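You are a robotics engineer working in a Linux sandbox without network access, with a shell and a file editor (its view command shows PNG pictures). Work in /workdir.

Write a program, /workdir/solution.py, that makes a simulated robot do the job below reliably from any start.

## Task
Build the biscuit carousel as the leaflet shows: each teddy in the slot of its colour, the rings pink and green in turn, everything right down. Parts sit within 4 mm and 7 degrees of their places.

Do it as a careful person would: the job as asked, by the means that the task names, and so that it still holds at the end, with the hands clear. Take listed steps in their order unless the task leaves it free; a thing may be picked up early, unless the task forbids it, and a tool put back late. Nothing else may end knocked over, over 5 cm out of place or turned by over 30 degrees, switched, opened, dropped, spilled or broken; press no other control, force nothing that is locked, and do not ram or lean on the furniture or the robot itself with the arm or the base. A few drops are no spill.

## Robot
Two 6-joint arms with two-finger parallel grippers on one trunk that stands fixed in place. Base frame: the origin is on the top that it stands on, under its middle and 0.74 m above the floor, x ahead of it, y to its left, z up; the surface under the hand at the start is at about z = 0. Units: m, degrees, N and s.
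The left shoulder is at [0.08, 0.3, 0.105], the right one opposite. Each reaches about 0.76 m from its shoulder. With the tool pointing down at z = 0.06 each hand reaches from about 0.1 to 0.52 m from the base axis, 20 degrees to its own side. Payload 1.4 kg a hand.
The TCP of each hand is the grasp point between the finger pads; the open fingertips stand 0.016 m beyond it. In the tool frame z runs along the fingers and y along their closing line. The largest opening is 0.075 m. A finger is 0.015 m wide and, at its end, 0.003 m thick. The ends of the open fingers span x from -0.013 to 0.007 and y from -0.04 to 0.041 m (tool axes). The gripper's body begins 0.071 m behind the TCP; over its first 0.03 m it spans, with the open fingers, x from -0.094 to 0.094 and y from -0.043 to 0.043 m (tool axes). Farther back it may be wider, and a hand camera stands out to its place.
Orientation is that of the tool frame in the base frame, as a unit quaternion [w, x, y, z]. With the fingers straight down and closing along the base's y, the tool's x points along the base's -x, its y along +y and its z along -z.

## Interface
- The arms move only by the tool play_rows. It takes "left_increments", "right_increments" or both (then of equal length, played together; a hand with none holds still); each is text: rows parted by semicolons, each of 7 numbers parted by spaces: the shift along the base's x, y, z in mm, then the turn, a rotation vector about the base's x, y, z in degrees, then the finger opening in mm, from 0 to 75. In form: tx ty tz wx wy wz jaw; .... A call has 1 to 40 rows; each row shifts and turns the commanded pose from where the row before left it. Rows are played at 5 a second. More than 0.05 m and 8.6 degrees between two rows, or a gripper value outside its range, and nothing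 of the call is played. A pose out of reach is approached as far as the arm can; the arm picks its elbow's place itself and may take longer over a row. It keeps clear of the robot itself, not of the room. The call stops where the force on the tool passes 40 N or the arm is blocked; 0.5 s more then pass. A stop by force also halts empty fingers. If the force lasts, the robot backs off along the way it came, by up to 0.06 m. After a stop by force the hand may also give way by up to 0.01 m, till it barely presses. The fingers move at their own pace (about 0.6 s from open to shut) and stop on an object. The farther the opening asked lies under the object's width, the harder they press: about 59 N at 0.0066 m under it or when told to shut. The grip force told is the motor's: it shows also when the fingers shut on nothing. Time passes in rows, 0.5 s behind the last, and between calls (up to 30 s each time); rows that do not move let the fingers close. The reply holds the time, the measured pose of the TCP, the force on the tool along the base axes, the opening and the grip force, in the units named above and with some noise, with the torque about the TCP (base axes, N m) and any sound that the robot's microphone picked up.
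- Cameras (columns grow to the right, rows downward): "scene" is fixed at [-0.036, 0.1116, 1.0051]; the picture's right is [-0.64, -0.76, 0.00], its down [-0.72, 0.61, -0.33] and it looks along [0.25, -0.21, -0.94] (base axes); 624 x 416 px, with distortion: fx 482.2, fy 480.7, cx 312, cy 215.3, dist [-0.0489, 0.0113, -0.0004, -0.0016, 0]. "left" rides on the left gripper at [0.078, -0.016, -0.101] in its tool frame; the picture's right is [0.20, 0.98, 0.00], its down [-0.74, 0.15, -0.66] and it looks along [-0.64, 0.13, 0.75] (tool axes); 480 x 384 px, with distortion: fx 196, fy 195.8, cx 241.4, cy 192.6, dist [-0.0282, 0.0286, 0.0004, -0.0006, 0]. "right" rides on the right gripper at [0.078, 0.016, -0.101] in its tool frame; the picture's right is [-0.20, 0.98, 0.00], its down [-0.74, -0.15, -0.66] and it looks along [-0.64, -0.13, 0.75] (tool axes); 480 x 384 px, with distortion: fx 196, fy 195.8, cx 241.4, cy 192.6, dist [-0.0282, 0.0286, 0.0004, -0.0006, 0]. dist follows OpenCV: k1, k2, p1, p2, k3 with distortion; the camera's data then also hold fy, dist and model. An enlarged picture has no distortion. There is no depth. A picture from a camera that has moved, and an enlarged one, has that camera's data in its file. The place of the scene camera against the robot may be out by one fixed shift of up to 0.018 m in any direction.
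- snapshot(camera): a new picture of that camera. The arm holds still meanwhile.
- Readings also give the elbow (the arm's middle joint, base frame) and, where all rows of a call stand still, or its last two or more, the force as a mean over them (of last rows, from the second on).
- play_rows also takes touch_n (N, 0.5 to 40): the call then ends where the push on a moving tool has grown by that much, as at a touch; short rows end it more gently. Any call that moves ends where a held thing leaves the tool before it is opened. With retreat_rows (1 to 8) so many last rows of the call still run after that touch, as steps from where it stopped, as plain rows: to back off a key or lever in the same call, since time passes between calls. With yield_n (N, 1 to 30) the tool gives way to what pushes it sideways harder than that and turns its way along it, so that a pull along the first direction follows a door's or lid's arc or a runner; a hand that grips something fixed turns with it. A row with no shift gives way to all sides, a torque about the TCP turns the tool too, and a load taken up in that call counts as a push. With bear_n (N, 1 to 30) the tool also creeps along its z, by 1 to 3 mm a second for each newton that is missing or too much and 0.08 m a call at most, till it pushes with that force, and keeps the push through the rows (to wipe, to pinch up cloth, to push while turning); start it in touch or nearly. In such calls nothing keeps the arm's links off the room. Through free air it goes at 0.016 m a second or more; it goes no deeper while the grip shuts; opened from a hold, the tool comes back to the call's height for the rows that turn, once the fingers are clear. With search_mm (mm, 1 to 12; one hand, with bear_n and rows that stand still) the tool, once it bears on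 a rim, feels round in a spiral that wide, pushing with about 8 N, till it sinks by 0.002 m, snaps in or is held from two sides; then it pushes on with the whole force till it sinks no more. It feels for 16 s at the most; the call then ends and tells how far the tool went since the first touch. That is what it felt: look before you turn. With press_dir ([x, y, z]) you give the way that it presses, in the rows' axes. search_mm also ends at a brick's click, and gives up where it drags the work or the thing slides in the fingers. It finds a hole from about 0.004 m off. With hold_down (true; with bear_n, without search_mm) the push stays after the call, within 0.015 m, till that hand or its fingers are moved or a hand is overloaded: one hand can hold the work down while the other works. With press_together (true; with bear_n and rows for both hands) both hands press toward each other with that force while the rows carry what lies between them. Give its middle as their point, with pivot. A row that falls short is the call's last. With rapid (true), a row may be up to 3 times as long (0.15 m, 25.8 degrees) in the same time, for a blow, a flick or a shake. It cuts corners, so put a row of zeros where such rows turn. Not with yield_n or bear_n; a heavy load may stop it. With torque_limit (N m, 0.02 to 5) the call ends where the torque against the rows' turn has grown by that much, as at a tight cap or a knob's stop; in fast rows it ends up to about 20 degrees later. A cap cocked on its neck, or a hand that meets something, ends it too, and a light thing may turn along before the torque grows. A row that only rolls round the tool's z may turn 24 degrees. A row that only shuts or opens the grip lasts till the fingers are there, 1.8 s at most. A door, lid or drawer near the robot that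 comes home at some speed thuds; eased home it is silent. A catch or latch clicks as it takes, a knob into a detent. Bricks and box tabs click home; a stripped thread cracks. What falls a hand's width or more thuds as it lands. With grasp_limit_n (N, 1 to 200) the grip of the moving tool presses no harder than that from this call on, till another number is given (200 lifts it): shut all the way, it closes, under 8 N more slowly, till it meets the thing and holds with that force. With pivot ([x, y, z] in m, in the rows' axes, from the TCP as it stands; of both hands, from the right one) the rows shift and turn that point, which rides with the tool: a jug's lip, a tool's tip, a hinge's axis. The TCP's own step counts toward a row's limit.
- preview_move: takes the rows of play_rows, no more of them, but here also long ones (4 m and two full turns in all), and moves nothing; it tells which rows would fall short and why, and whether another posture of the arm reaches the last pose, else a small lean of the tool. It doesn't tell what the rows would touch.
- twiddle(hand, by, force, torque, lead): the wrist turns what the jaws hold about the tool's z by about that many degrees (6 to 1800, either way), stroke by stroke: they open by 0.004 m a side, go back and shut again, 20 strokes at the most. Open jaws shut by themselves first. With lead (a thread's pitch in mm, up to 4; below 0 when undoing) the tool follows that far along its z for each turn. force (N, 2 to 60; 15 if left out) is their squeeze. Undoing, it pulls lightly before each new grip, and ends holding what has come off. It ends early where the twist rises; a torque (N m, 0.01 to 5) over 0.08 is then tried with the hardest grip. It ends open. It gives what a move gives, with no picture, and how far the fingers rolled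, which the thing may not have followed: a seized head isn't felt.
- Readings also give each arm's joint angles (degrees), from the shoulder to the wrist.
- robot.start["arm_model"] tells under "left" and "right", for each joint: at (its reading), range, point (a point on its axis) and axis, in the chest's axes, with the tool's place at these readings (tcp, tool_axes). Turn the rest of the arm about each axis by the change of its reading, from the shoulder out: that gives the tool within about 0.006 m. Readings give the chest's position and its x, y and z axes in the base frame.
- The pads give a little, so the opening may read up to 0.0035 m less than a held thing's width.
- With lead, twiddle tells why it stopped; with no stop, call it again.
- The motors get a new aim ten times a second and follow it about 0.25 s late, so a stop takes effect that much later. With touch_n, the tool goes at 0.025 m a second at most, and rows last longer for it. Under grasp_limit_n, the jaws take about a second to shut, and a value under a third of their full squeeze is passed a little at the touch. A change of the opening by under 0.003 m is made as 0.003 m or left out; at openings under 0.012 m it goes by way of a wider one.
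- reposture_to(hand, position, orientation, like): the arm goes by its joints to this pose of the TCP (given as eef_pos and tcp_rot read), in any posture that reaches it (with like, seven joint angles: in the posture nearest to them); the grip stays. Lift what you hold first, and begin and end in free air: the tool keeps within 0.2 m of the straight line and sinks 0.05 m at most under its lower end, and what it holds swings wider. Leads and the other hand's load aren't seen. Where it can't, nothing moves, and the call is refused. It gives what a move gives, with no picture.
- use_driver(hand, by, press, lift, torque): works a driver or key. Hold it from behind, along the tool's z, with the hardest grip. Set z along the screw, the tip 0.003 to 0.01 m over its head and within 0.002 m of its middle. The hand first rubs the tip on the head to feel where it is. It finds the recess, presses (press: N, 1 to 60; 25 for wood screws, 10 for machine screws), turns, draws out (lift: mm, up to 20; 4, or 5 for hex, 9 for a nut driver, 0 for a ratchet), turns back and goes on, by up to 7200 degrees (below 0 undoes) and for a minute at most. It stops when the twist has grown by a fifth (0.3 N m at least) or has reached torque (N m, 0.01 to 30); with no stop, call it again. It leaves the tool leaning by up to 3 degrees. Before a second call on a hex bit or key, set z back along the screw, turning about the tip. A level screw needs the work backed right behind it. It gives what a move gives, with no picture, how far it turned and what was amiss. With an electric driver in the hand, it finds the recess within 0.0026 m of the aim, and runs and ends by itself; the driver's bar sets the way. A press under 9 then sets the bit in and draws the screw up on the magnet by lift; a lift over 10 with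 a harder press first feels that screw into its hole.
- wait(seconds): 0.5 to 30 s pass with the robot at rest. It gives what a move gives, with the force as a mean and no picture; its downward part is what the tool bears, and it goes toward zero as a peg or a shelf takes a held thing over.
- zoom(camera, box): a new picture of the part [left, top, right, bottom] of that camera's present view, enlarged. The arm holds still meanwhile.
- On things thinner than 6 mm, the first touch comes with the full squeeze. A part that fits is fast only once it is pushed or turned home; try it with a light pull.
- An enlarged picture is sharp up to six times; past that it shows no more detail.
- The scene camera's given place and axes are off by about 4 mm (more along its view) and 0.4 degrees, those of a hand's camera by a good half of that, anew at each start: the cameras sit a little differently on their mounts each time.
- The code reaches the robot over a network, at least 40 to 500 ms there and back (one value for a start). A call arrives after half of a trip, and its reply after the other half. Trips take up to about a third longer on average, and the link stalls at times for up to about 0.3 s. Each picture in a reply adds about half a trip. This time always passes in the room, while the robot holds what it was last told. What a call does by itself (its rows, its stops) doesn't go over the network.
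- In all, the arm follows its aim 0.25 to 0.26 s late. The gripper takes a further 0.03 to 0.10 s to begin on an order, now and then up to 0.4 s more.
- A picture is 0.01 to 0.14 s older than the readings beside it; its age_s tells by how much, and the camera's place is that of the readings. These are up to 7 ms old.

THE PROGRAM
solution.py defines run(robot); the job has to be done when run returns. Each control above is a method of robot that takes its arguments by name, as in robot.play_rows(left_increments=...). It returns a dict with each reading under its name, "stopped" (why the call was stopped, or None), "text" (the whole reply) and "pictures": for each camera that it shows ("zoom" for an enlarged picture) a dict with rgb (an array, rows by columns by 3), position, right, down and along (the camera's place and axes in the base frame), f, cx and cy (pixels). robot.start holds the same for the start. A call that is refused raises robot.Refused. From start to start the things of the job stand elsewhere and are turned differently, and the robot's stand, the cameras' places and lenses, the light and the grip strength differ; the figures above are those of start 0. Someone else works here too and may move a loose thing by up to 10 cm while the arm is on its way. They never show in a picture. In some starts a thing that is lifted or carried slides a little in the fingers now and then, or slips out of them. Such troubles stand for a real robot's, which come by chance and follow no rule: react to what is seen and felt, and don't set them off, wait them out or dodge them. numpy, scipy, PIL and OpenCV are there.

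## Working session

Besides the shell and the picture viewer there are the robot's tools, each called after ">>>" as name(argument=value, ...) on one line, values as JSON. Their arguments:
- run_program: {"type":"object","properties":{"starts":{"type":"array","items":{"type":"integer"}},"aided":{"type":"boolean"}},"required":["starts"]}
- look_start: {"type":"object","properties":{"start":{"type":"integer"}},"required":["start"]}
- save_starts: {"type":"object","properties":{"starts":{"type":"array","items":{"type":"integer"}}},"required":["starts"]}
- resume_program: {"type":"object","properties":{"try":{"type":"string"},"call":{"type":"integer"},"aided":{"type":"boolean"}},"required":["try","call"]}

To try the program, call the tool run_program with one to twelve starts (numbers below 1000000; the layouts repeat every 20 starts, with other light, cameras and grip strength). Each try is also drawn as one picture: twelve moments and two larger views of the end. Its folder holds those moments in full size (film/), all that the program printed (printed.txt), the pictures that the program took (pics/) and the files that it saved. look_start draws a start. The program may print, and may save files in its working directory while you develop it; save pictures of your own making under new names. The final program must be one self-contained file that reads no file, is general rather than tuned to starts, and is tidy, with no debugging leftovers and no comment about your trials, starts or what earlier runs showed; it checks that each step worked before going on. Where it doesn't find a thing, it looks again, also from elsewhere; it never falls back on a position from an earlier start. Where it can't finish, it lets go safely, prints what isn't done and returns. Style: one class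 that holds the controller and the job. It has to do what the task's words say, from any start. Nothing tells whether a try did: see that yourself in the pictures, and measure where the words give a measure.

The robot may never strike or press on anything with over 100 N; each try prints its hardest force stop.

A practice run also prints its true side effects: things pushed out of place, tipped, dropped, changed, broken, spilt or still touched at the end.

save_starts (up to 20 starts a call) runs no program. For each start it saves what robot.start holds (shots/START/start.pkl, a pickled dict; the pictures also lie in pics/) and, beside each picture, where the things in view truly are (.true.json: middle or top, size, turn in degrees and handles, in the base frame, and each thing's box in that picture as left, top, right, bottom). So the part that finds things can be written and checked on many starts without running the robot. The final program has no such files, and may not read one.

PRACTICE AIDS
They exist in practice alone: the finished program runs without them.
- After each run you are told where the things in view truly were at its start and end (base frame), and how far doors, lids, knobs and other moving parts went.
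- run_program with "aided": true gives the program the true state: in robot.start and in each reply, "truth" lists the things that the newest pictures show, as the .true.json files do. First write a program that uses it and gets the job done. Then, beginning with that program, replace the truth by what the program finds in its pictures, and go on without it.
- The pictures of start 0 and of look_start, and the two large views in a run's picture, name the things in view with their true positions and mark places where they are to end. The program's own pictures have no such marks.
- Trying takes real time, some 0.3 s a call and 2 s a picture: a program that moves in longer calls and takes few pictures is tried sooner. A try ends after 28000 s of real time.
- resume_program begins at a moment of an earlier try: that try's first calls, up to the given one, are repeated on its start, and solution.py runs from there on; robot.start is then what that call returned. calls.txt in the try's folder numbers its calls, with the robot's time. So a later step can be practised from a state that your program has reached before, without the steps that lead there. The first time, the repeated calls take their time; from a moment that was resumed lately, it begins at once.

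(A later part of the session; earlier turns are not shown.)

View /workdir/v/leaf.png

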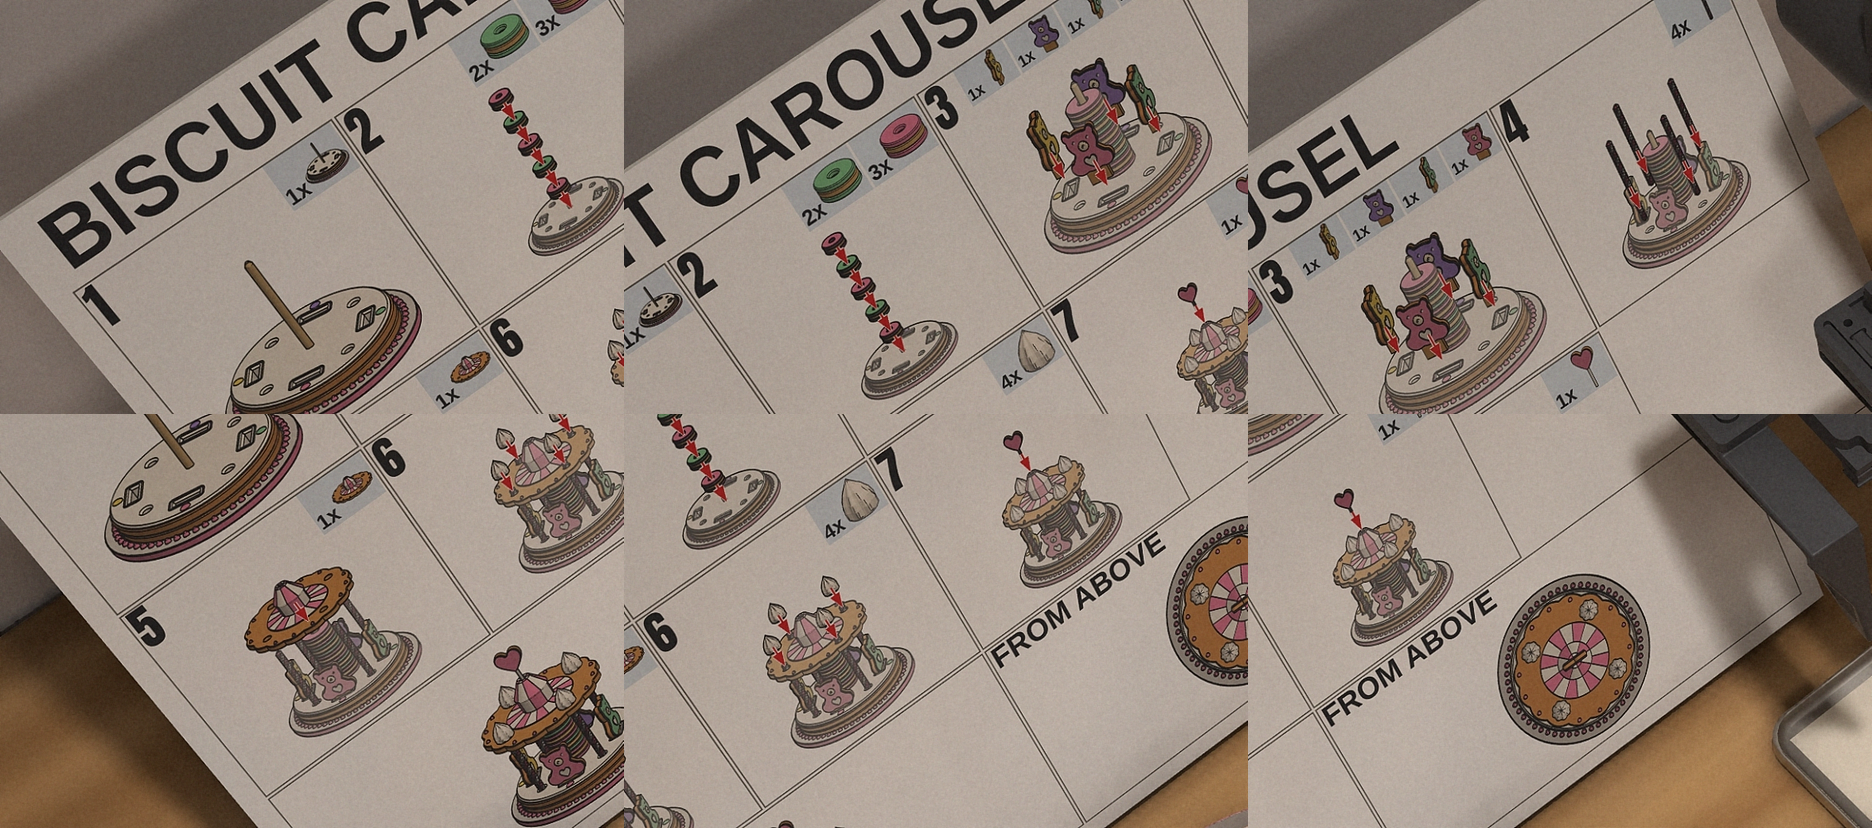

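View /workdir/v/parts.png

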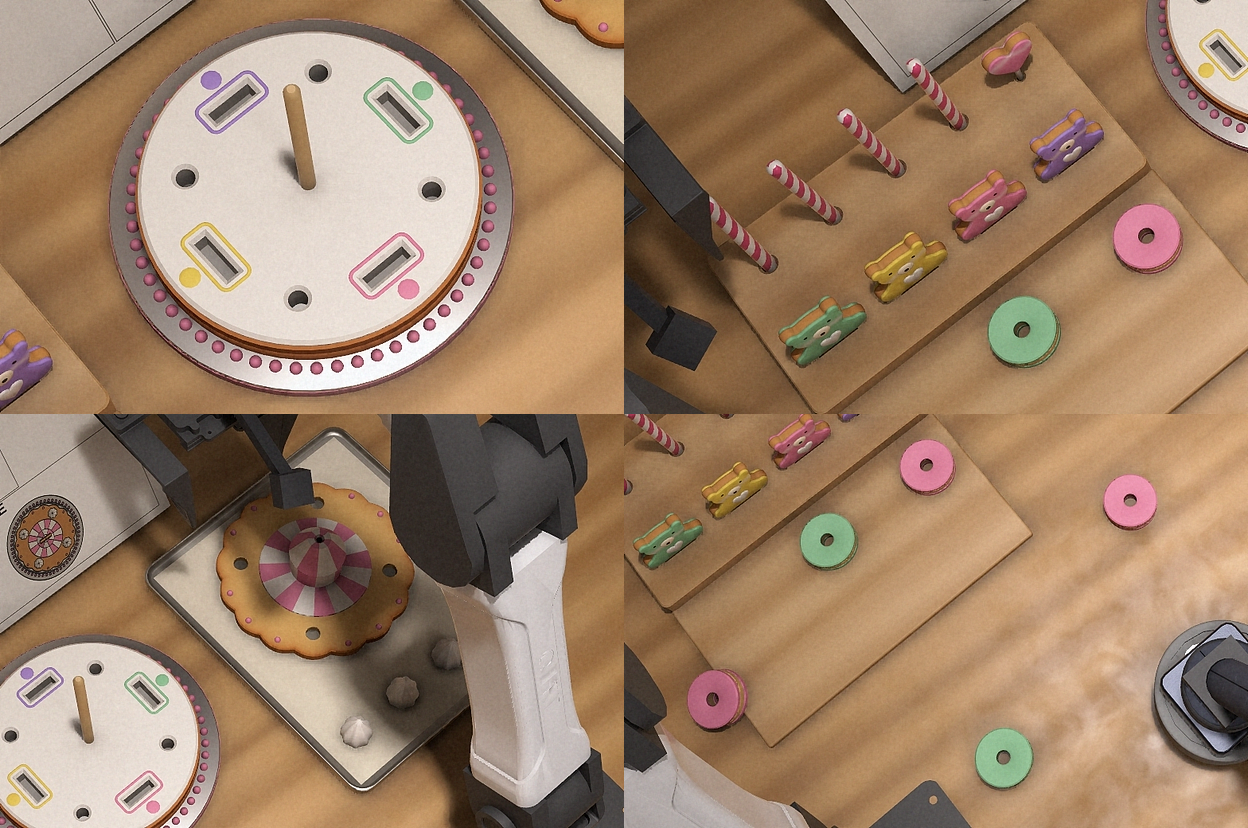

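```bash
cd /workdir; python3 - <<'EOF'
import json, pickle, numpy as np
names=set()
for s in range(20):
    th={}
    for c in ['scene','left','right']:
        for t in json.load(open(f'shots/{s}/pics/000_{c}.true.json'))['things']:
            th[(t['name'],tuple(t['centre']))]=t
    d=pickle.load(open(f'shots/{s}/start.pkl','rb'))
    sc=d['pictures']['scene']
    print('==',s,'cam',sc['position'],sc['along'],sc['f'],'L',d['left_eef_pos'],'R',d['right_eef_pos'], 'sh', d['arm_model']['left']['point'][1], d['arm_model']['right']['point'][1], d['chest position'])
    by={}
    for t in th.values(): by.setdefault(t['name'],[]).append(t)
    for n,l in by.items():
        names.add((n,tuple(l[0]['size'])))
        if n=='striped sugar pole' or n=='carousel teddy' or n=='meringue': l=sorted(l,key=lambda t:t['centre'][1]); l=[l[0],l[-1]]
        print('  ',n[-8:],len(by[n]),' '.join('(%d,%d,%d|%d,%d)'%(*[round(v*1000) for v in t['centre']],t['yaw'],t['tilt']) for t in l))
print(names)
EOF
```

```text
== 0 cam [-0.036   0.1116  1.0051] [ 0.2548 -0.2147 -0.9429] 482.2 L [0.3965, 0.2956, 0.1307] R [0.3964, -0.2958, 0.1244] sh [0.08, 0.2998, 0.0] [0.08, -0.2998, 0.0] [-0.0001, -0.0001, 0.1051]
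   sel base 1 (342,-109,65|-89,0)
   el teddy 4 (351,65,42|-90,0) (351,245,42|-90,0)
   gar pole 4 (416,107,67|-90,0) (419,248,67|-90,5)
   meringue 3 (222,-374,17|-89,0) (220,-274,17|-89,0)
    biscuit 4 (239,288,14|-178,17) (281,155,16|-90,0) (279,61,16|14,0) (69,151,8|-159,0)
== 1 cam [1.170e-01 9.000e-04 1.042e+00] [ 0.159  -0.107  -0.9815] 469.8 L [0.3963, 0.2957, 0.1138] R [0.3974, -0.2958, 0.1263] sh [0.08, 0.2998, 0.0] [0.08, -0.2998, 0.0] [0.0002, 0.0, 0.1052]
   sel base 1 (368,-104,65|-92,0)
   el teddy 4 (401,65,42|-90,0) (401,245,42|-90,0)
   gar pole 4 (466,107,67|-90,0) (466,251,67|-90,0)
   meringue 2 (264,-313,17|-94,0) (268,-263,17|-94,0)
    biscuit 5 (295,272,16|142,0) (331,155,16|-90,0) (331,73,16|-90,0) (174,253,8|7,0) (241,100,16|-99,0)
== 2 cam [-0.0882 -0.0743  1.4242] [ 0.2948 -0.1012 -0.9502] 545.1 L [0.3977, 0.2953, 0.121] R [0.3968, -0.2956, 0.1249] sh [0.08, 0.2998, 0.0] [0.08, -0.2998, 0.0] [0.0, -0.0, 0.1051]
   sel base 1 (352,-260,65|-92,0)
   el teddy 4 (401,-94,42|-91,0) (403,86,42|-91,0)
   gar pole 4 (466,-53,67|-91,0) (468,91,67|-91,0)
   meringue 4 (246,-581,17|-89,0) (243,-431,17|-89,0)
    biscuit 3 (342,89,16|-10,0) (332,-3,16|-91,0) (311,-104,16|-86,0)
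== 3 cam [ 0.0169 -0.0179  1.0268] [ 0.2155 -0.1127 -0.97  ] 478.1 L [0.3871, 0.2218, 0.1371] R [0.3965, -0.2956, 0.1245] sh [0.0796, 0.2959, 0.0] [0.08, -0.2998, 0.0] [-0.0001, -0.0, 0.105]
   sel base 1 (301,-105,65|-84,0)
   el teddy 4 (348,71,42|-89,0) (347,251,42|-89,0)
   gar pole 4 (413,113,67|-89,0) (412,257,67|-89,0)
   meringue 2 (220,-321,17|-90,0) (220,-271,17|-90,0)
    biscuit 5 (291,270,16|-26,0) (277,160,16|-89,0) (261,45,16|-7,0) (188,207,16|-46,0) (149,54,8|-37,0)
== 4 cam [ 0.0915 -0.011   1.0754] [ 0.2398 -0.1017 -0.9655] 545.1 L [0.3965, 0.2954, 0.1273] R [0.3969, -0.2955, 0.1246] sh [0.08, 0.2998, 0.0] [0.08, -0.2998, 0.0] [0.0001, 0.0001, 0.1052]
   sel base 1 (364,-54,65|-89,0)
   el teddy 4 (401,115,42|-90,0) (401,295,42|-90,0)
   gar pole 4 (466,157,67|-90,0) (466,301,67|-90,0)
   meringue 4 (275,-367,17|-87,0) (267,-217,17|-87,0)
    biscuit 3 (315,315,16|150,0) (331,205,16|-90,0) (331,123,16|-90,0)
== 5 cam [ 0.0543 -0.0419  1.0241] [ 0.2352  0.0443 -0.9709] 442.7 L [0.3966, 0.2958, 0.1269] R [0.3969, -0.296, 0.1244] sh [0.08, 0.2998, 0.0] [0.08, -0.2998, 0.0] [0.0001, -0.0, 0.1047]
   sel base 1 (352,8,65|-90,0)
   el teddy 4 (401,165,42|-90,0) (401,345,42|-90,0)
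   gar pole 4 (466,207,67|-90,0) (466,351,67|-90,0)
   meringue 4 (263,-302,17|-94,0) (275,-152,17|-94,0)
    biscuit 3 (331,337,16|-90,0) (331,255,16|-90,0) (331,173,16|-90,0)
== 6 cam [0.0136 0.0481 1.0151] [ 0.3101 -0.1653 -0.9362] 515.8 L [0.3967, 0.2954, 0.1273] R [0.3972, -0.2957, 0.1244] sh [0.08, 0.2998, 0.0] [0.08, -0.2998, 0.0] [0.0, 0.0001, 0.1048]
   sel base 1 (358,-52,65|-95,0)
   el teddy 4 (401,115,42|-90,0) (401,295,42|-90,0)
   gar pole 4 (466,157,67|-90,0) (466,301,67|-90,0)
   meringue 4 (259,-372,17|-93,0) (267,-222,17|-93,0)
    biscuit 3 (331,287,16|-90,0) (331,205,16|-90,0) (333,101,16|30,0)
== 7 cam [-0.1241  0.0065  1.0103] [ 0.3434 -0.1389 -0.9289] 508.9 L [0.3975, 0.2951, 0.121] R [0.3979, -0.2957, 0.1238] sh [0.08, 0.2998, 0.0] [0.08, -0.2998, 0.0] [-0.0, 0.0002, 0.105]
   sel base 1 (307,-137,65|-90,0)
   el teddy 4 (351,15,42|-90,0) (351,195,42|-90,0)
   gar pole 4 (416,57,67|-90,0) (416,201,67|-90,0)
   meringue 2 (229,-460,17|-90,0) (230,-310,17|-90,0)
    biscuit 5 (349,301,8|128,0) (281,105,16|-90,0) (281,23,16|-90,0) (136,179,8|-121,0) (183,44,15|175,22)
== 8 cam [-0.1919 -0.3556  0.7929] [ 0.4307  0.4405 -0.7877] 474.7 L [0.3883, 0.2214, 0.1219] R [0.3946, -0.2952, 0.1254] sh [0.0796, 0.2959, 0.0] [0.08, -0.2998, 0.0] [0.0001, 0.0, 0.105]
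   sel base 1 (349,44,65|-89,0)
   el teddy 4 (355,215,42|-88,0) (350,395,42|-88,0)
   gar pole 4 (422,256,67|-88,5) (414,403,67|-88,0)
   meringue 3 (223,-209,17|-90,0) (223,-109,17|-90,0)
    biscuit 4 (280,385,16|-88,0) (282,303,16|-88,0) (273,197,16|20,0) (218,342,16|-88,0)
== 9 cam [ 0.0417 -0.0826  1.0528] [ 0.1857 -0.0609 -0.9807] 499.5 L [0.3985, 0.296, 0.1157] R [0.3978, -0.2957, 0.1239] sh [0.08, 0.2998, 0.0] [0.08, -0.2998, 0.0] [-0.0002, -0.0001, 0.1049]
   sel base 1 (283,-158,65|-84,0)
   el teddy 4 (351,15,42|-90,0) (351,195,42|-90,0)
   gar pole 4 (416,57,67|-90,0) (416,201,67|-90,0)
   meringue 2 (224,-482,17|-87,0) (217,-332,17|-87,0)
    biscuit 5 (281,187,16|-90,0) (281,105,16|-90,0) (281,23,16|-90,0) (201,142,16|29,0) (100,18,8|121,0)
== 10 cam [-0.5221  1.4394  0.5129] [ 0.4571 -0.8558 -0.2422] 545.1 L [0.3962, 0.295, 0.121] R [0.3962, -0.2958, 0.1242] sh [0.08, 0.2998, 0.0] [0.08, -0.2998, 0.0] [-0.0, 0.0, 0.1051]
   sel base 1 (380,-56,65|-89,0)
   el teddy 4 (401,115,42|-90,0) (401,295,42|-90,0)
   gar pole 4 (466,157,67|-90,0) (466,301,67|-90,0)
   meringue 4 (247,-370,17|-88,0) (243,-220,17|-88,0)
    biscuit 3 (332,389,8|47,0) (331,205,16|-90,0) (331,123,16|-90,0)
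== 11 cam [0.0365 0.071  1.0113] [ 0.2527 -0.1878 -0.9492] 472.0 L [0.3967, 0.2959, 0.13] R [0.3974, -0.2961, 0.124] sh [0.08, 0.2998, 0.0] [0.08, -0.2998, 0.0] [0.0, 0.0001, 0.1051]
   sel base 1 (330,-104,65|-96,0)
   el teddy 4 (401,65,42|-90,0) (401,245,42|-90,0)
   gar pole 4 (466,107,67|-90,0) (466,251,67|-90,0)
   meringue 4 (278,-425,17|-90,0) (278,-275,17|-90,0)
    biscuit 3 (331,237,16|-90,0) (331,155,16|-90,0) (331,73,16|-90,0)
== 12 cam [-0.0221 -0.0248  1.0234] [ 0.2579 -0.1249 -0.9581] 510.8 L [0.3871, 0.2208, 0.1259] R [0.3979, -0.296, 0.1246] sh [0.0796, 0.2959, 0.0] [0.08, -0.2998, 0.0] [-0.0, 0.0001, 0.1051]
   sel base 1 (318,-112,65|-91,0)
   el teddy 4 (351,65,42|-90,0) (351,245,42|-90,0)
   gar pole 4 (416,107,67|-90,0) (416,251,67|-90,0)
   meringue 3 (195,-427,17|-88,0) (191,-278,17|-88,0)
    biscuit 4 (240,247,16|58,0) (281,155,16|-90,0) (281,73,16|-90,0) (154,189,8|120,0)
== 13 cam [-0.8103  1.8041  0.5681] [ 0.4696 -0.8609 -0.1955] 545.1 L [0.3885, 0.2206, 0.125] R [0.3994, -0.2959, 0.1268] sh [0.0796, 0.2959, 0.0] [0.08, -0.2998, 0.0] [-0.0, 0.0, 0.105]
   sel base 1 (313,-108,65|-91,0)
   el teddy 4 (351,65,42|-90,0) (351,245,42|-90,0)
   gar pole 4 (416,107,67|-90,0) (416,251,67|-90,0)
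   meringue 3 (210,-372,17|-87,0) (206,-272,17|-87,0)
    biscuit 4 (263,325,8|-78,0) (281,155,16|-90,0) (293,39,16|-113,0) (150,225,8|-117,0)
== 14 cam [ 0.1037 -0.0456  1.048 ] [ 0.1894 -0.0269 -0.9815] 545.1 L [0.397, 0.2957, 0.1296] R [0.3969, -0.2955, 0.1241] sh [0.08, 0.2998, 0.0] [0.08, -0.2998, 0.0] [-0.0001, 0.0002, 0.105]
   sel base 1 (350,-50,65|-85,0)
   el teddy 4 (401,115,42|-90,0) (401,295,42|-90,0)
   gar pole 4 (466,157,67|-90,0) (466,301,67|-90,0)
   meringue 3 (262,-322,17|-92,0) (266,-222,17|-92,0)
    biscuit 4 (283,328,16|112,0) (331,205,16|-90,0) (331,123,16|-90,0) (241,247,16|-55,0)
== 15 cam [ 0.0961 -0.0198  1.0641] [ 0.2097 -0.083  -0.9742] 537.9 L [0.3967, 0.2953, 0.1166] R [0.3983, -0.2953, 0.1241] sh [0.08, 0.2998, 0.0] [0.08, -0.2998, 0.0] [-0.0, 0.0002, 0.105]
   sel base 1 (385,-67,65|-94,0)
   el teddy 4 (401,115,42|-90,0) (401,295,42|-90,0)
   gar pole 4 (466,157,67|-90,0) (466,301,67|-90,0)
   meringue 3 (254,-323,17|-90,0) (254,-223,17|-90,0)
    biscuit 4 (291,367,8|-36,0) (331,205,16|-90,0) (331,123,16|-90,0) (131,147,8|180,0)
== 16 cam [ 0.0559 -0.0068  1.0345] [ 0.1633  0.0571 -0.9849] 396.3 L [0.3964, 0.2955, 0.1361] R [0.3969, -0.2955, 0.1247] sh [0.08, 0.2998, 0.0] [0.08, -0.2998, 0.0] [-0.0001, -0.0002, 0.105]
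   sel base 1 (325,-10,65|-95,0)
   el teddy 4 (351,165,42|-90,0) (351,345,42|-90,0)
   gar pole 4 (416,207,67|-90,0) (416,351,67|-90,0)
   meringue 4 (228,-325,17|-90,0) (228,-175,17|-90,0)
    biscuit 3 (241,366,16|135,0) (281,255,16|-90,0) (281,173,16|-90,0)
== 17 cam [-0.1678 -0.2068  1.3855] [ 0.3456  0.0204 -0.9382] 545.1 L [0.3964, 0.2959, 0.1294] R [0.3967, -0.2964, 0.1272] sh [0.08, 0.2998, 0.0] [0.08, -0.2998, 0.0] [-0.0002, 0.0001, 0.1051]
   sel base 1 (372,-251,65|-88,0)
   el teddy 4 (401,-85,42|-90,0) (401,95,42|-90,0)
   gar pole 4 (466,-43,67|-90,0) (466,101,67|-90,0)
   meringue 4 (278,-575,17|-90,0) (278,-425,17|-90,0)
    biscuit 3 (308,134,15|-60,21) (331,5,16|-90,0) (337,-107,16|93,0)
== 18 cam [-0.0716 -0.0176  1.0021] [ 0.4216 -0.0927 -0.9021] 545.1 L [0.3959, 0.2959, 0.121] R [0.3965, -0.2954, 0.1245] sh [0.08, 0.2998, 0.0] [0.08, -0.2998, 0.0] [0.0, -0.0001, 0.1049]
   sel base 1 (338,-58,65|-85,0)
   el teddy 4 (402,116,42|-88,0) (395,295,42|-88,0)
   gar pole 4 (466,160,67|-88,0) (460,304,67|-88,0)
   meringue 4 (278,-375,17|-90,0) (278,-225,17|-90,0)
    biscuit 3 (280,369,8|81,0) (329,203,16|-88,0) (288,104,16|-131,0)
== 19 cam [-0.0852 -0.02    0.613 ] [ 0.495  -0.1324 -0.8588] 345.1 L [0.3969, 0.2953, 0.1302] R [0.3969, -0.2951, 0.1249] sh [0.08, 0.2998, 0.0] [0.08, -0.2998, 0.0] [-0.0001, -0.0, 0.105]
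   sel base 1 (356,-257,65|-86,0)
   el teddy 4 (401,-85,42|-90,0) (401,95,42|-90,0)
   gar pole 4 (466,-43,67|-90,0) (466,101,67|-90,0)
   meringue 4 (278,-575,17|-90,0) (278,-425,17|-90,0)
    biscuit 3 (314,116,16|12,0) (331,5,16|-90,0) (298,-107,16|-161,0)
{('ring biscuit', (0.043, 0.043, 0.016)), ('carousel teddy', (0.05, 0.01, 0.064)), ('striped sugar pole', (0.009, 0.009, 0.118)), ('carousel base', (0.2, 0.2, 0.131)), ('meringue', (0.024, 0.024, 0.026))}
```

View /workdir/v/m6.png

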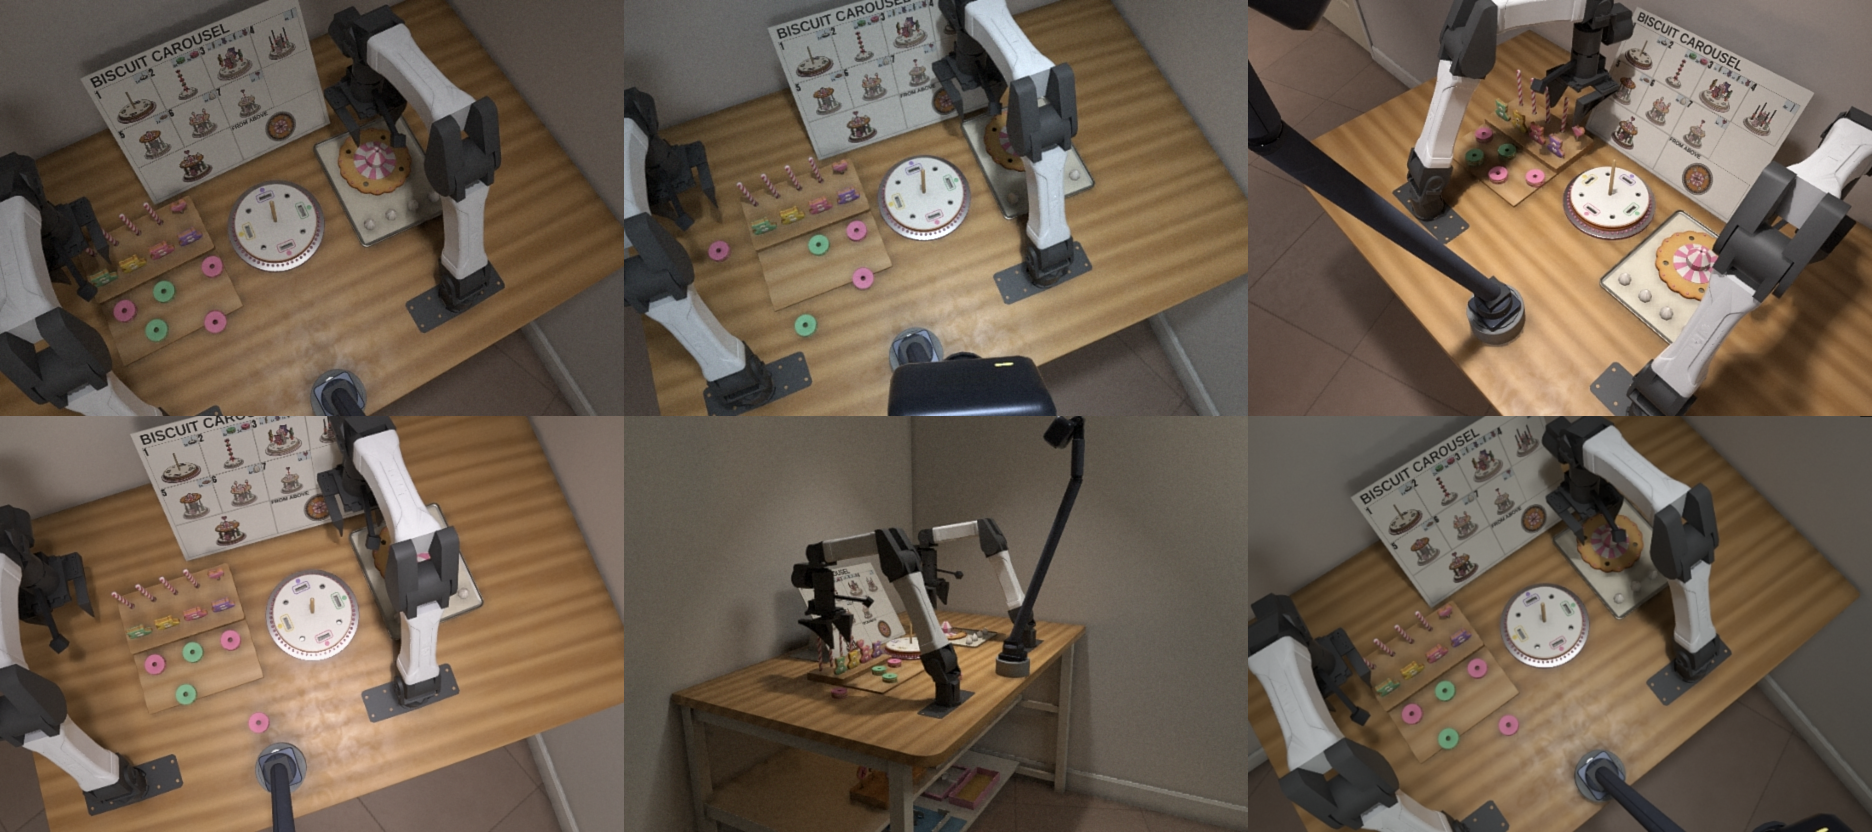

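View /workdir/v/m12.png

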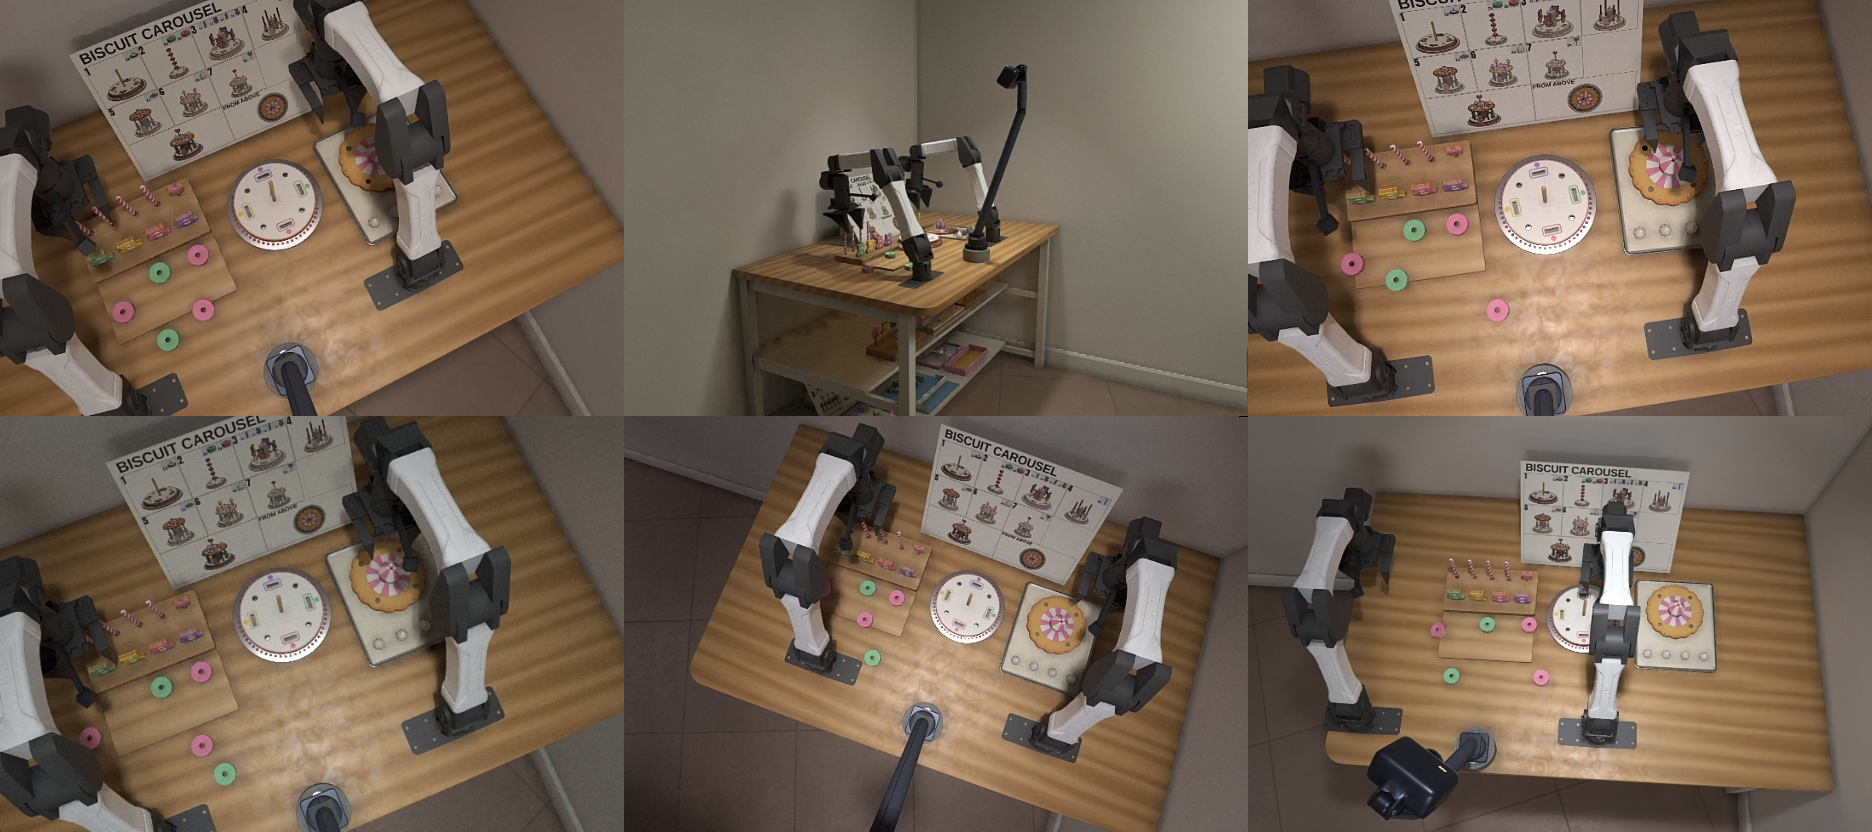

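```bash
cd /workdir; pip list 2>/dev/null | head -60; which gcc g++ cc clang; python3 --version; cat > kin.py <<'EOF'
import numpy as np, pickle
from scipy.spatial.transform import Rotation as Rot
def rotm(ax,a):
    K=np.array([[0,-ax[2],ax[1]],[ax[2],0,-ax[0]],[-ax[1],ax[0],0]])
    return np.eye(3)+np.sin(a)*K+(1-np.cos(a))*K@K
def zero_model(m):
    idx=[0,1,3,4,5,6]
    P=np.array(m['point'])[idx]; A=np.array(m['axis'])[idx]; A=A/np.linalg.norm(A,axis=1)[:,None]
    at=np.radians(np.array(m['at'])[idx])
    R=np.eye(3); t=np.zeros(3); Po=[];Ao=[]
    for p,a,q in zip(P,A,at):
        Po.append(R@p+t); Ao.append(R@a)
        Ri=rotm(a,-q); t=R@(p-Ri@p)+t; R=R@Ri
    return np.array(Po),np.array(Ao),R@np.array(m['tcp'])+t,R@np.array(m['tool_axes']).T
if __name__=='__main__':
    np.set_printoptions(precision=4,suppress=True,linewidth=150)
    for s in (0,3,8):
      d=pickle.load(open(f'shots/{s}/start.pkl','rb'))
      for h in ('left','right'):
        P,A,t,R=zero_model(d['arm_model'][h])
        print(s,h,d['arm_model'][h]['at']);print(np.hstack([P,A]));print(t);print(R)
EOF
python3 kin.py | head -48
```

```text
Python 3.13.15
0 left [0.45, 24.98, 0.0, 72.78, 82.64, 89.56, 0.58]
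[[ 0.06    0.3    -0.0409  0.      0.     -1.    ]
 [ 0.08    0.3     0.     -0.0001  1.      0.    ]
 [ 0.08    0.2999  0.264  -0.0001  1.     -0.    ]
 [ 0.02    0.3     0.5089 -0.0001  1.     -0.    ]
 [-0.0195  0.3     0.583  -1.     -0.0001  0.    ]
 [ 0.0199  0.2647  0.5829 -0.0001  1.      0.0001]]
[0.064  0.1337 0.5829]
[[ 1.     -0.0001  0.0001]
 [ 0.0001  0.     -1.    ]
 [ 0.      1.     -0.0001]]
0 right [0.49, 25.45, 0.0, 73.7, 81.93, 89.45, -0.32]
[[ 0.06   -0.3    -0.0409  0.      0.      1.    ]
 [ 0.08   -0.3     0.      0.0001  1.      0.    ]
 [ 0.08   -0.2999  0.264   0.0001  1.     -0.    ]
 [ 0.0199 -0.3     0.509   0.0001  1.     -0.    ]
 [-0.0196 -0.3     0.5829  1.     -0.0001  0.    ]
 [ 0.0199 -0.2646  0.5829  0.0001  1.      0.    ]]
[ 0.0639 -0.1337  0.583 ]
[[ 1.     -0.0001  0.0001]
 [-0.0001  0.0001  1.    ]
 [-0.     -1.      0.    ]]
3 left [11.78, 24.91, 0.0, 71.43, 84.13, 89.64, 11.72]
[[ 0.06    0.3    -0.0409  0.      0.     -1.    ]
 [ 0.08    0.3     0.     -0.0001  1.      0.    ]
 [ 0.08    0.3     0.264  -0.0001  1.     -0.    ]
 [ 0.0199  0.3     0.5091 -0.0001  1.     -0.    ]
 [-0.0196  0.3     0.5831 -1.     -0.0001  0.0001]
 [ 0.0199  0.2647  0.5831 -0.0001  1.     -0.0001]]
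[0.064  0.1337 0.5832]
[[ 1.      0.0002  0.0001]
 [ 0.0001  0.0001 -1.    ]
 [-0.0002  1.      0.0001]]
3 right [0.43, 25.45, 0.0, 73.61, 81.98, 89.6, 0.62]
[[ 0.06   -0.3    -0.0409  0.      0.      1.    ]
 [ 0.08   -0.3     0.      0.      1.      0.    ]
 [ 0.08   -0.3     0.264   0.      1.     -0.    ]
 [ 0.0199 -0.3     0.509   0.      1.     -0.    ]
 [-0.0196 -0.3     0.583   1.     -0.      0.0002]
 [ 0.0199 -0.2647  0.5831  0.0001  1.      0.    ]]
[ 0.0639 -0.1337  0.583 ]
[[ 1.      0.0002  0.0001]
 [-0.     -0.      1.    ]
 [ 0.0002 -1.      0.    ]]
8 left [11.84, 24.45, 0.0, 75.5, 80.16, 89.88, 11.83]
[[ 0.06    0.3    -0.0409  0.      0.     -1.    ]
 [ 0.08    0.3     0.      0.      1.      0.    ]
 [ 0.0799  0.3     0.264   0.      1.     -0.    ]which: no gcc in (/usr/local/sbin:/usr/local/bin:/usr/sbin:/usr/bin:/sbin:/bin)
which: no g++ in (/usr/local/sbin:/usr/local/bin:/usr/sbin:/usr/bin:/sbin:/bin)
which: no cc in (/usr/local/sbin:/usr/local/bin:/usr/sbin:/usr/bin:/sbin:/bin)
which: no clang in (/usr/local/sbin:/usr/local/bin:/usr/sbin:/usr/bin:/sbin:/bin)
```

```bash
cd /workdir; cat > lib.py <<'EOF'
import numpy as np, pickle, time
from scipy.spatial.transform import Rotation as Rot
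np.set_printoptions(precision=4,suppress=True,linewidth=170)
def rotm(ax,a):
    K=np.array([[0,-ax[2],ax[1]],[ax[2],0,-ax[0]],[-ax[1],ax[0],0]])
    return np.eye(3)+np.sin(a)*K+(1-np.cos(a))*K@K
def quat2R(q): return Rot.from_quat([q[1],q[2],q[3],q[0]]).as_matrix()
def R2quat(R):
    q=Rot.from_matrix(R).as_quat(); return [q[3],q[0],q[1],q[2]]
X,Y,Z=np.eye(3)
SIDE={'left':1,'right':-1}
LO=np.radians([-148,-88,2,-88,2,-118]); HI=np.radians([173,118,175,88,178,118])
def model(h):
    s=SIDE[h]; y=0.3*s; z=0.105
    P=np.array([[0.06,y,z-0.041],[0.08,y,z],[0.08,y,z+0.264],[0.02,y,z+0.509],[0.02,y,z+0.583],[0.02,y,z+0.583]])
    A=np.array([[0,0,-s],[0,1,0],[0,1,0],[0,1,0],[-s,0,0],[0,1,0]],float)
    t=np.array([0.064,y-s*0.1663,z+0.583]); R=np.array([[1,0,0],[0,0,-s],[0,s,0]],float)
    return P,A,t,R
MOD={h:model(h) for h in SIDE}
def fk(h,q,full=False):
    P,A,t0,R0=MOD[h]; R=np.eye(3); t=np.zeros(3); ps=[];ax=[]
    for p,a,qi in zip(P,A,q):
        ps.append(R@p+t); ax.append(R@a)
        Ri=rotm(a,qi); t=R@(p-Ri@p)+t; R=R@Ri
    if full: return R@t0+t,R@R0,np.array(ps),np.array(ax)
    return R@t0+t,R@R0
def ik(h,p,R):
    s=SIDE[h]
    W=p-0.044*R[:,0]-0.1663*R[:,2]-np.array([0.06,0.3*s,0.105])
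    ph=np.arctan2(W[1],W[0]); Rz=rotm(Z,-ph); W=Rz@W; Rl=Rz@R
    z=Rl[:,2]; q5=np.arccos(np.clip(-s*z[1],-1,1)); psi=np.arctan2(z[0],z[2])%(2*np.pi)
    d=np.array([np.sin(psi),0,np.cos(psi)]); e=np.array([np.cos(psi),0,-np.sin(psi)])
    a6=-s*z
    q6=np.arctan2(np.cross(a6,e)@Rl[:,0],e@Rl[:,0])
    J=W-0.074*d-np.array([0.02,0,0]); D=np.hypot(J[0],J[2]); l1=0.264; l2=np.hypot(0.06,0.245); b=np.arctan2(-0.06,0.245)
    c=(D*D-l1*l1-l2*l2)/(2*l1*l2)
    if abs(c)>1: return None
    el=np.arccos(c); q3=el-b
    q2=np.arctan2(J[0],J[2])-np.arctan2(l2*np.sin(el),l1+l2*np.cos(el))
    return np.array([-s*ph,q2,q3,psi-q2-q3,q5,q6])
def margin(h,p,R):
    q=ik(h,p,R)
    if q is None: return -99
    return np.degrees(min((q-LO).min(),(HI-q).min(),q[2]-np.radians(14)))
def tool(az,tilt,roll=0):
    """fingers tilted by tilt from straight down toward azimuth az; closing line level"""
    R0=np.diag([-1.,1,-1])
    return rotm(Z,np.radians(az))@rotm(Y,-np.radians(tilt))@R0@rotm(Z,np.radians(roll))
def q6(r,h): return np.radians(np.array(r[h+'_joint angles'])[[0,1,3,4,5,6]])
class Dev:
    def __init__(s,robot):
        s.r=robot; s.last=robot.start; s.log=[]
        s.cmd={h:(np.array(s.last[h+'_eef_pos']),quat2R(s.last[h+'_tcp_rot'])) for h in SIDE}
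        s.jaw={h:75. for h in SIDE}
    def pose(s,h): return np.array(s.last[h+'_eef_pos']),quat2R(s.last[h+'_tcp_rot'])
    def call(s,name,tag='',**kw):
        t=time.time(); r=getattr(s.r,name)(**kw)
        if 'left_eef_pos' in r: s.last=r
        s.log.append(dict(name=name,tag=tag,kw=kw,r=r,cmd=dict(s.cmd),dt=time.time()-t))
        return r
    def rows(s,h,p,R,step=0.03,rot=7,jaw=None,n=None):
        p0,R0=s.cmd[h]; d=np.array(p)-p0; w=np.degrees(Rot.from_matrix(R@R0.T).as_rotvec())
        if n is None: n=int(max(1,np.ceil(np.linalg.norm(d)/step),np.ceil(np.linalg.norm(w)/rot)))
        if jaw is not None: s.jaw[h]=jaw
        s.cmd[h]=(np.array(p,float),R)
        return ['%.2f %.2f %.2f %.3f %.3f %.3f %.1f'%(*(d*1000/n),*(w/n),s.jaw[h])]*n
    def move(s,h,p,R,step=0.03,rot=7,jaw=None,still=0,tag='',**kw):
        rows=s.rows(h,p,R,step,rot,jaw)+['0 0 0 0 0 0 %.1f'%s.jaw[h]]*still
        for i in range(0,len(rows),40):
            r=s.call('play_rows',tag,**{h+'_increments':';'.join(rows[i:i+40])},**kw)
        return r
    def show(s,h,tag=''):
        p,R=s.pose(h); pc,Rc=s.cmd[h]; r=s.last
        print(tag,h[0],'t%.1f'%r['time_s'],'p',p*1000,'e',(p-pc)*1000,'w',np.degrees(Rot.from_matrix(R@Rc.T).as_rotvec()).round(2),'F',r[h+'_force'],'j',r[h+'_gripper_width'],r[h+'_grasp_force'],r['stopped'])
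    def snap(s,c,tag=''): return s.call('snapshot',tag,camera=c)
    def zoom(s,c,box,tag=''): return s.call('zoom',tag,camera=c,box=[int(round(b)) for b in box])
    def save(s): pickle.dump(dict(start=s.r.start,log=s.log),open('log.pkl','wb'))
if __name__=='__main__':
    for k in (0,3):
        d=pickle.load(open(f'shots/{k}/start.pkl','rb'))
        for h in SIDE:
            q=q6(d,h); p,R=fk(h,q); print(p-d[h+'_eef_pos'],np.degrees(Rot.from_matrix(R@quat2R(d[h+'_tcp_rot']).T).as_rotvec()),np.degrees(ik(h,p,R)-q))
    for tilt in (0,15,30,45,60,75):
        print('tilt',tilt,end=': ')
        for z in (0.01,0.06,0.12,0.16,0.2,0.25):
            ok=[r for r in np.arange(0.05,0.8,0.005) if margin('left',np.array([0.06+r,0.3,z]),tool(0,tilt))>3]
            print('z%.2f'%z,'%.2f-%.2f'%(ok[0],ok[-1]) if ok else '   --    ',end='  ')
        print()
EOF
python3 lib.py
cat > solution.py <<'EOF'
import sys; sys.path.insert(0,'/workdir')
from lib import *
def run(robot):
    d=Dev(robot)
    for h in SIDE:
        p,R=d.cmd[h]
        r=d.move(h,p+[0,0,0.04],tool(0,15)); d.show(h,'up')
    print(r['text'], list(r['pictures']), r.keys())
    h='left'
    for i in range(3):
        d.move(h,*d.cmd[h]); d.show(h,'zero')
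    d.move(h,[0.30,0.3,0.2],tool(0,20)); d.show(h)
    for i in range(6):
        d.move(h,d.cmd[h][0]+[0.002,0,0],d.cmd[h][1]); d.show(h,'+2x')
    for i in range(6):
        d.move(h,d.cmd[h][0]+[-0.002,0,0],d.cmd[h][1]); d.show(h,'-2x')
    for i in range(6):
        d.move(h,d.cmd[h][0]+[0,0.002,0],d.cmd[h][1]); d.show(h,'+2y')
    for i in range(6):
        d.move(h,d.cmd[h][0]+[0,-0.002,0],d.cmd[h][1]); d.show(h,'-2y')
    for i in range(6):
        d.move(h,d.cmd[h][0]+[0,0,0.002],d.cmd[h][1]); d.show(h,'+2z')
    for i in range(6):
        d.move(h,d.cmd[h][0]+[0,0,-0.002],d.cmd[h][1]); d.show(h,'-2z')
    d.call('wait',seconds=2); d.show(h,'wait')
    r=d.snap('left'); print(r['text']); print(r.keys()); print(r.get('truth'))
    r=d.zoom('scene',[290,70,420,210]); print(r['text']); print(r.keys()); print([t['name'] for t in r.get('truth')])
    print([(l['name'],round(l['dt'],2)) for l in d.log])
    d.save()
EOF
```

```text
[ 0.0003  0.0004 -0.0002] [0.0621 0.0601 0.0864] [ 0. -0.  0. -0.  0.  0.]
[ 0.     -0.      0.0001] [-0.0737 -0.1455 -0.0065] [-0. -0.  0. -0.  0. -0.]
[ 0.0002 -0.0005  0.0002] [0.0337 0.0147 0.0158] [-0.  0. -0.  0.  0. -0.]
[-0.0001 -0.0004  0.0004] [ 0.0477 -0.028   0.0252] [-0. -0.  0. -0.  0. -0.]
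tilt 0: z0.01 0.05-0.46  z0.06 0.05-0.43  z0.12 0.07-0.37  z0.16 0.16-0.28  z0.20    --      z0.25    --      
tilt 15: z0.01 0.05-0.53  z0.06 0.05-0.51  z0.12 0.06-0.48  z0.16 0.09-0.44  z0.20 0.15-0.38  z0.25    --      
tilt 30: z0.01 0.07-0.60  z0.06 0.05-0.58  z0.12 0.05-0.55  z0.16 0.07-0.53  z0.20 0.09-0.50  z0.25 0.15-0.44  
tilt 45: z0.01 0.13-0.66  z0.06 0.11-0.65  z0.12 0.09-0.62  z0.16 0.09-0.60  z0.20 0.09-0.58  z0.25 0.09-0.54  
tilt 60: z0.01 0.28-0.71  z0.06 0.18-0.70  z0.12 0.15-0.69  z0.16 0.12-0.67  z0.20 0.12-0.65  z0.25 0.12-0.62  
tilt 75: z0.01 0.34-0.75  z0.06 0.32-0.75  z0.12 0.21-0.74  z0.16 0.19-0.73  z0.20 0.16-0.71  z0.25 0.15-0.69  
```

>>> run_program(starts=[0], aided=true)

```text
start 0: the program ran to its end; ended at 37 s after 45 calls; force stops 0; side effects: none; picture: runs/004_start0/film.png
truly, at the start (base frame, m): carousel base middle [0.342, -0.109, 0.065], turned -89.0 degrees; carousel teddy middle [0.351, 0.125, 0.042], turned -90.0 degrees; striped sugar pole middle [0.419, 0.248, 0.067], turned -90.0 degrees; meringue middle [0.22, -0.274, 0.017], turned -89.0 degrees; carousel teddy middle [0.351, 0.245, 0.042], turned -90.0 degrees; striped sugar pole middle [0.416, 0.203, 0.067], turned -90.0 degrees; meringue middle [0.221, -0.324, 0.017], turned -89.0 degrees; carousel teddy middle [0.351, 0.065, 0.042], turned -90.0 degrees; striped sugar pole middle [0.416, 0.155, 0.067], turned -90.0 degrees; meringue middle [0.222, -0.374, 0.017], turned -89.0 degrees; carousel teddy middle [0.351, 0.185, 0.042], turned -90.0 degrees; striped sugar pole middle [0.416, 0.107, 0.067], turned -90.0 degrees; ring biscuit middle [0.239, 0.288, 0.014], turned -178.0 degrees; ring biscuit middle [0.281, 0.155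, 0.016], turned -90.0 degrees; ring biscuit middle [0.279, 0.061, 0.016], turned 14.0 degrees; ring biscuit middle [0.069, 0.151, 0.008], turned -159.0 degrees
truly, at the end (base frame, m): carousel base middle [0.342, -0.109, 0.065], turned -89.0 degrees; carousel teddy middle [0.351, 0.125, 0.042], turned -90.0 degrees; striped sugar pole middle [0.419, 0.248, 0.067], turned -90.0 degrees; meringue middle [0.22, -0.274, 0.017], turned -89.0 degrees; carousel teddy middle [0.351, 0.245, 0.042], turned -90.0 degrees; striped sugar pole middle [0.416, 0.203, 0.067], turned -90.0 degrees; meringue middle [0.221, -0.324, 0.017], turned -89.0 degrees; carousel teddy middle [0.351, 0.065, 0.042], turned -90.0 degrees; striped sugar pole middle [0.416, 0.155, 0.067], turned -90.0 degrees; meringue middle [0.222, -0.374, 0.017], turned -89.0 degrees; carousel teddy middle [0.351, 0.185, 0.042], turned -90.0 degrees; striped sugar pole middle [0.416, 0.107, 0.067], turned -90.0 degrees; meringue middle [0.223, -0.424, 0.017], turned -89.0 degrees; ring biscuit middle [0.239, 0.288, 0.014], turned -178.0 degrees; ring biscuit middle [0.281, 0.155, 0.016], turned -90.0 degrees; ring biscuit middle [0.279, 0.061, 0.016], turned 14.0 degrees
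sugar pole', 'centre': [0.416, 0.155, 0.067], 'size': [0.009, 0.009, 0.118], 'yaw': -90.0, 'tilt': 0, 'foot_top_z': [0.008, 0.126]}, {'name': 'meringue', 'centre': [0.222, -0.374, 0.017], 'size': [0.024, 0.024, 0.026], 'yaw': -89.0, 'tilt': 0, 'foot_top_z': [0.004, 0.03]}, {'name': 'carousel teddy', 'centre': [0.351, 0.185, 0.042], 'size': [0.05, 0.01, 0.064], 'yaw': -90.0, 'tilt': 0, 'foot_top_z': [0.01, 0.074]}, {'name': 'striped sugar pole', 'centre': [0.416, 0.107, 0.067], 'size': [0.009, 0.009, 0.118], 'yaw': -90.0, 'tilt': 0, 'foot_top_z': [0.008, 0.126]}, {'name': 'ring biscuit', 'centre': [0.239, 0.288, 0.014], 'size': [0.043, 0.043, 0.016], 'yaw': -178.0, 'tilt': 17, 'foot_top_z': [0.0, 0.028]}, {'name': 'ring biscuit', 'centre': [0.281, 0.155, 0.016], 'size': [0.043, 0.043, 0.016], 'yaw': -90.0, 'tilt': 0, 'foot_top_z': [0.008, 0.024]}, {'name': 'ring biscuit', 'centre': [0.279, 0.061, 0.016], 'size': [0.043, 0.043, 0.016], 'yaw': 14.0, 'tilt': 0, 'foot_top_z': [0.008, 0.024]}, {'name': 'ring biscuit', 'centre': [0.069, 0.151, 0.008], 'size': [0.043, 0.043, 0.016], 'yaw': -159.0, 'tilt': 0, 'foot_top_z': [0.0, 0.016]}]
2.92 times; it has an f, cx and cy of its own
dict_keys(['stopped', 'text', '2.92 times; it has an f, cx and cy of its own', 'truth', 'pictures'])
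['carousel base', 'carousel teddy', 'striped sugar pole', 'meringue', 'carousel teddy', 'striped sugar pole', 'meringue', 'carousel teddy', 'striped sugar pole', 'meringue', 'carousel teddy', 'striped sugar pole', 'meringue', 'ring biscuit', 'ring biscuit', 'ring biscuit']
[('play_rows', 0.99), ('play_rows', 1.04), ('play_rows', 0.66), ('play_rows', 0.67), ('play_rows', 0.67), ('play_rows', 1.08), ('play_rows', 1.11), ('play_rows', 0.61), ('play_rows', 0.62), ('play_rows', 0.61), ('play_rows', 0.62), ('play_rows', 0.58), ('play_rows', 0.58), ('play_rows', 0.93), ('play_rows', 0.63), ('play_rows', 0.59), ('play_rows', 0.59), ('play_rows', 0.61), ('play_rows', 0.62), ('play_rows', 0.6), ('play_rows', 1.13), ('play_rows', 0.63), ('play_rows', 0.63), ('play_rows', 0.67), ('play_rows', 0.71), ('play_rows', 0.66), ('play_rows', 0.62), ('play_rows', 1.03), ('play_rows', 0.72), ('play_rows', 0.68), ('play_rows', 0.64), ('play_rows', 0.64), ('play_rows', 0.65), ('play_rows', 0.61), ('play_rows', 0.96), ('play_rows', 0.57), ('play_rows', 0.56), ('play_rows', 0.61), ('play_rows', 0.57), ('play_rows', 0.57), ('play_rows', 0.62), ('play_rows', 0.9), ('wait', 1.72), ('snapshot', 0.63), ('zoom', 1.0)]
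```

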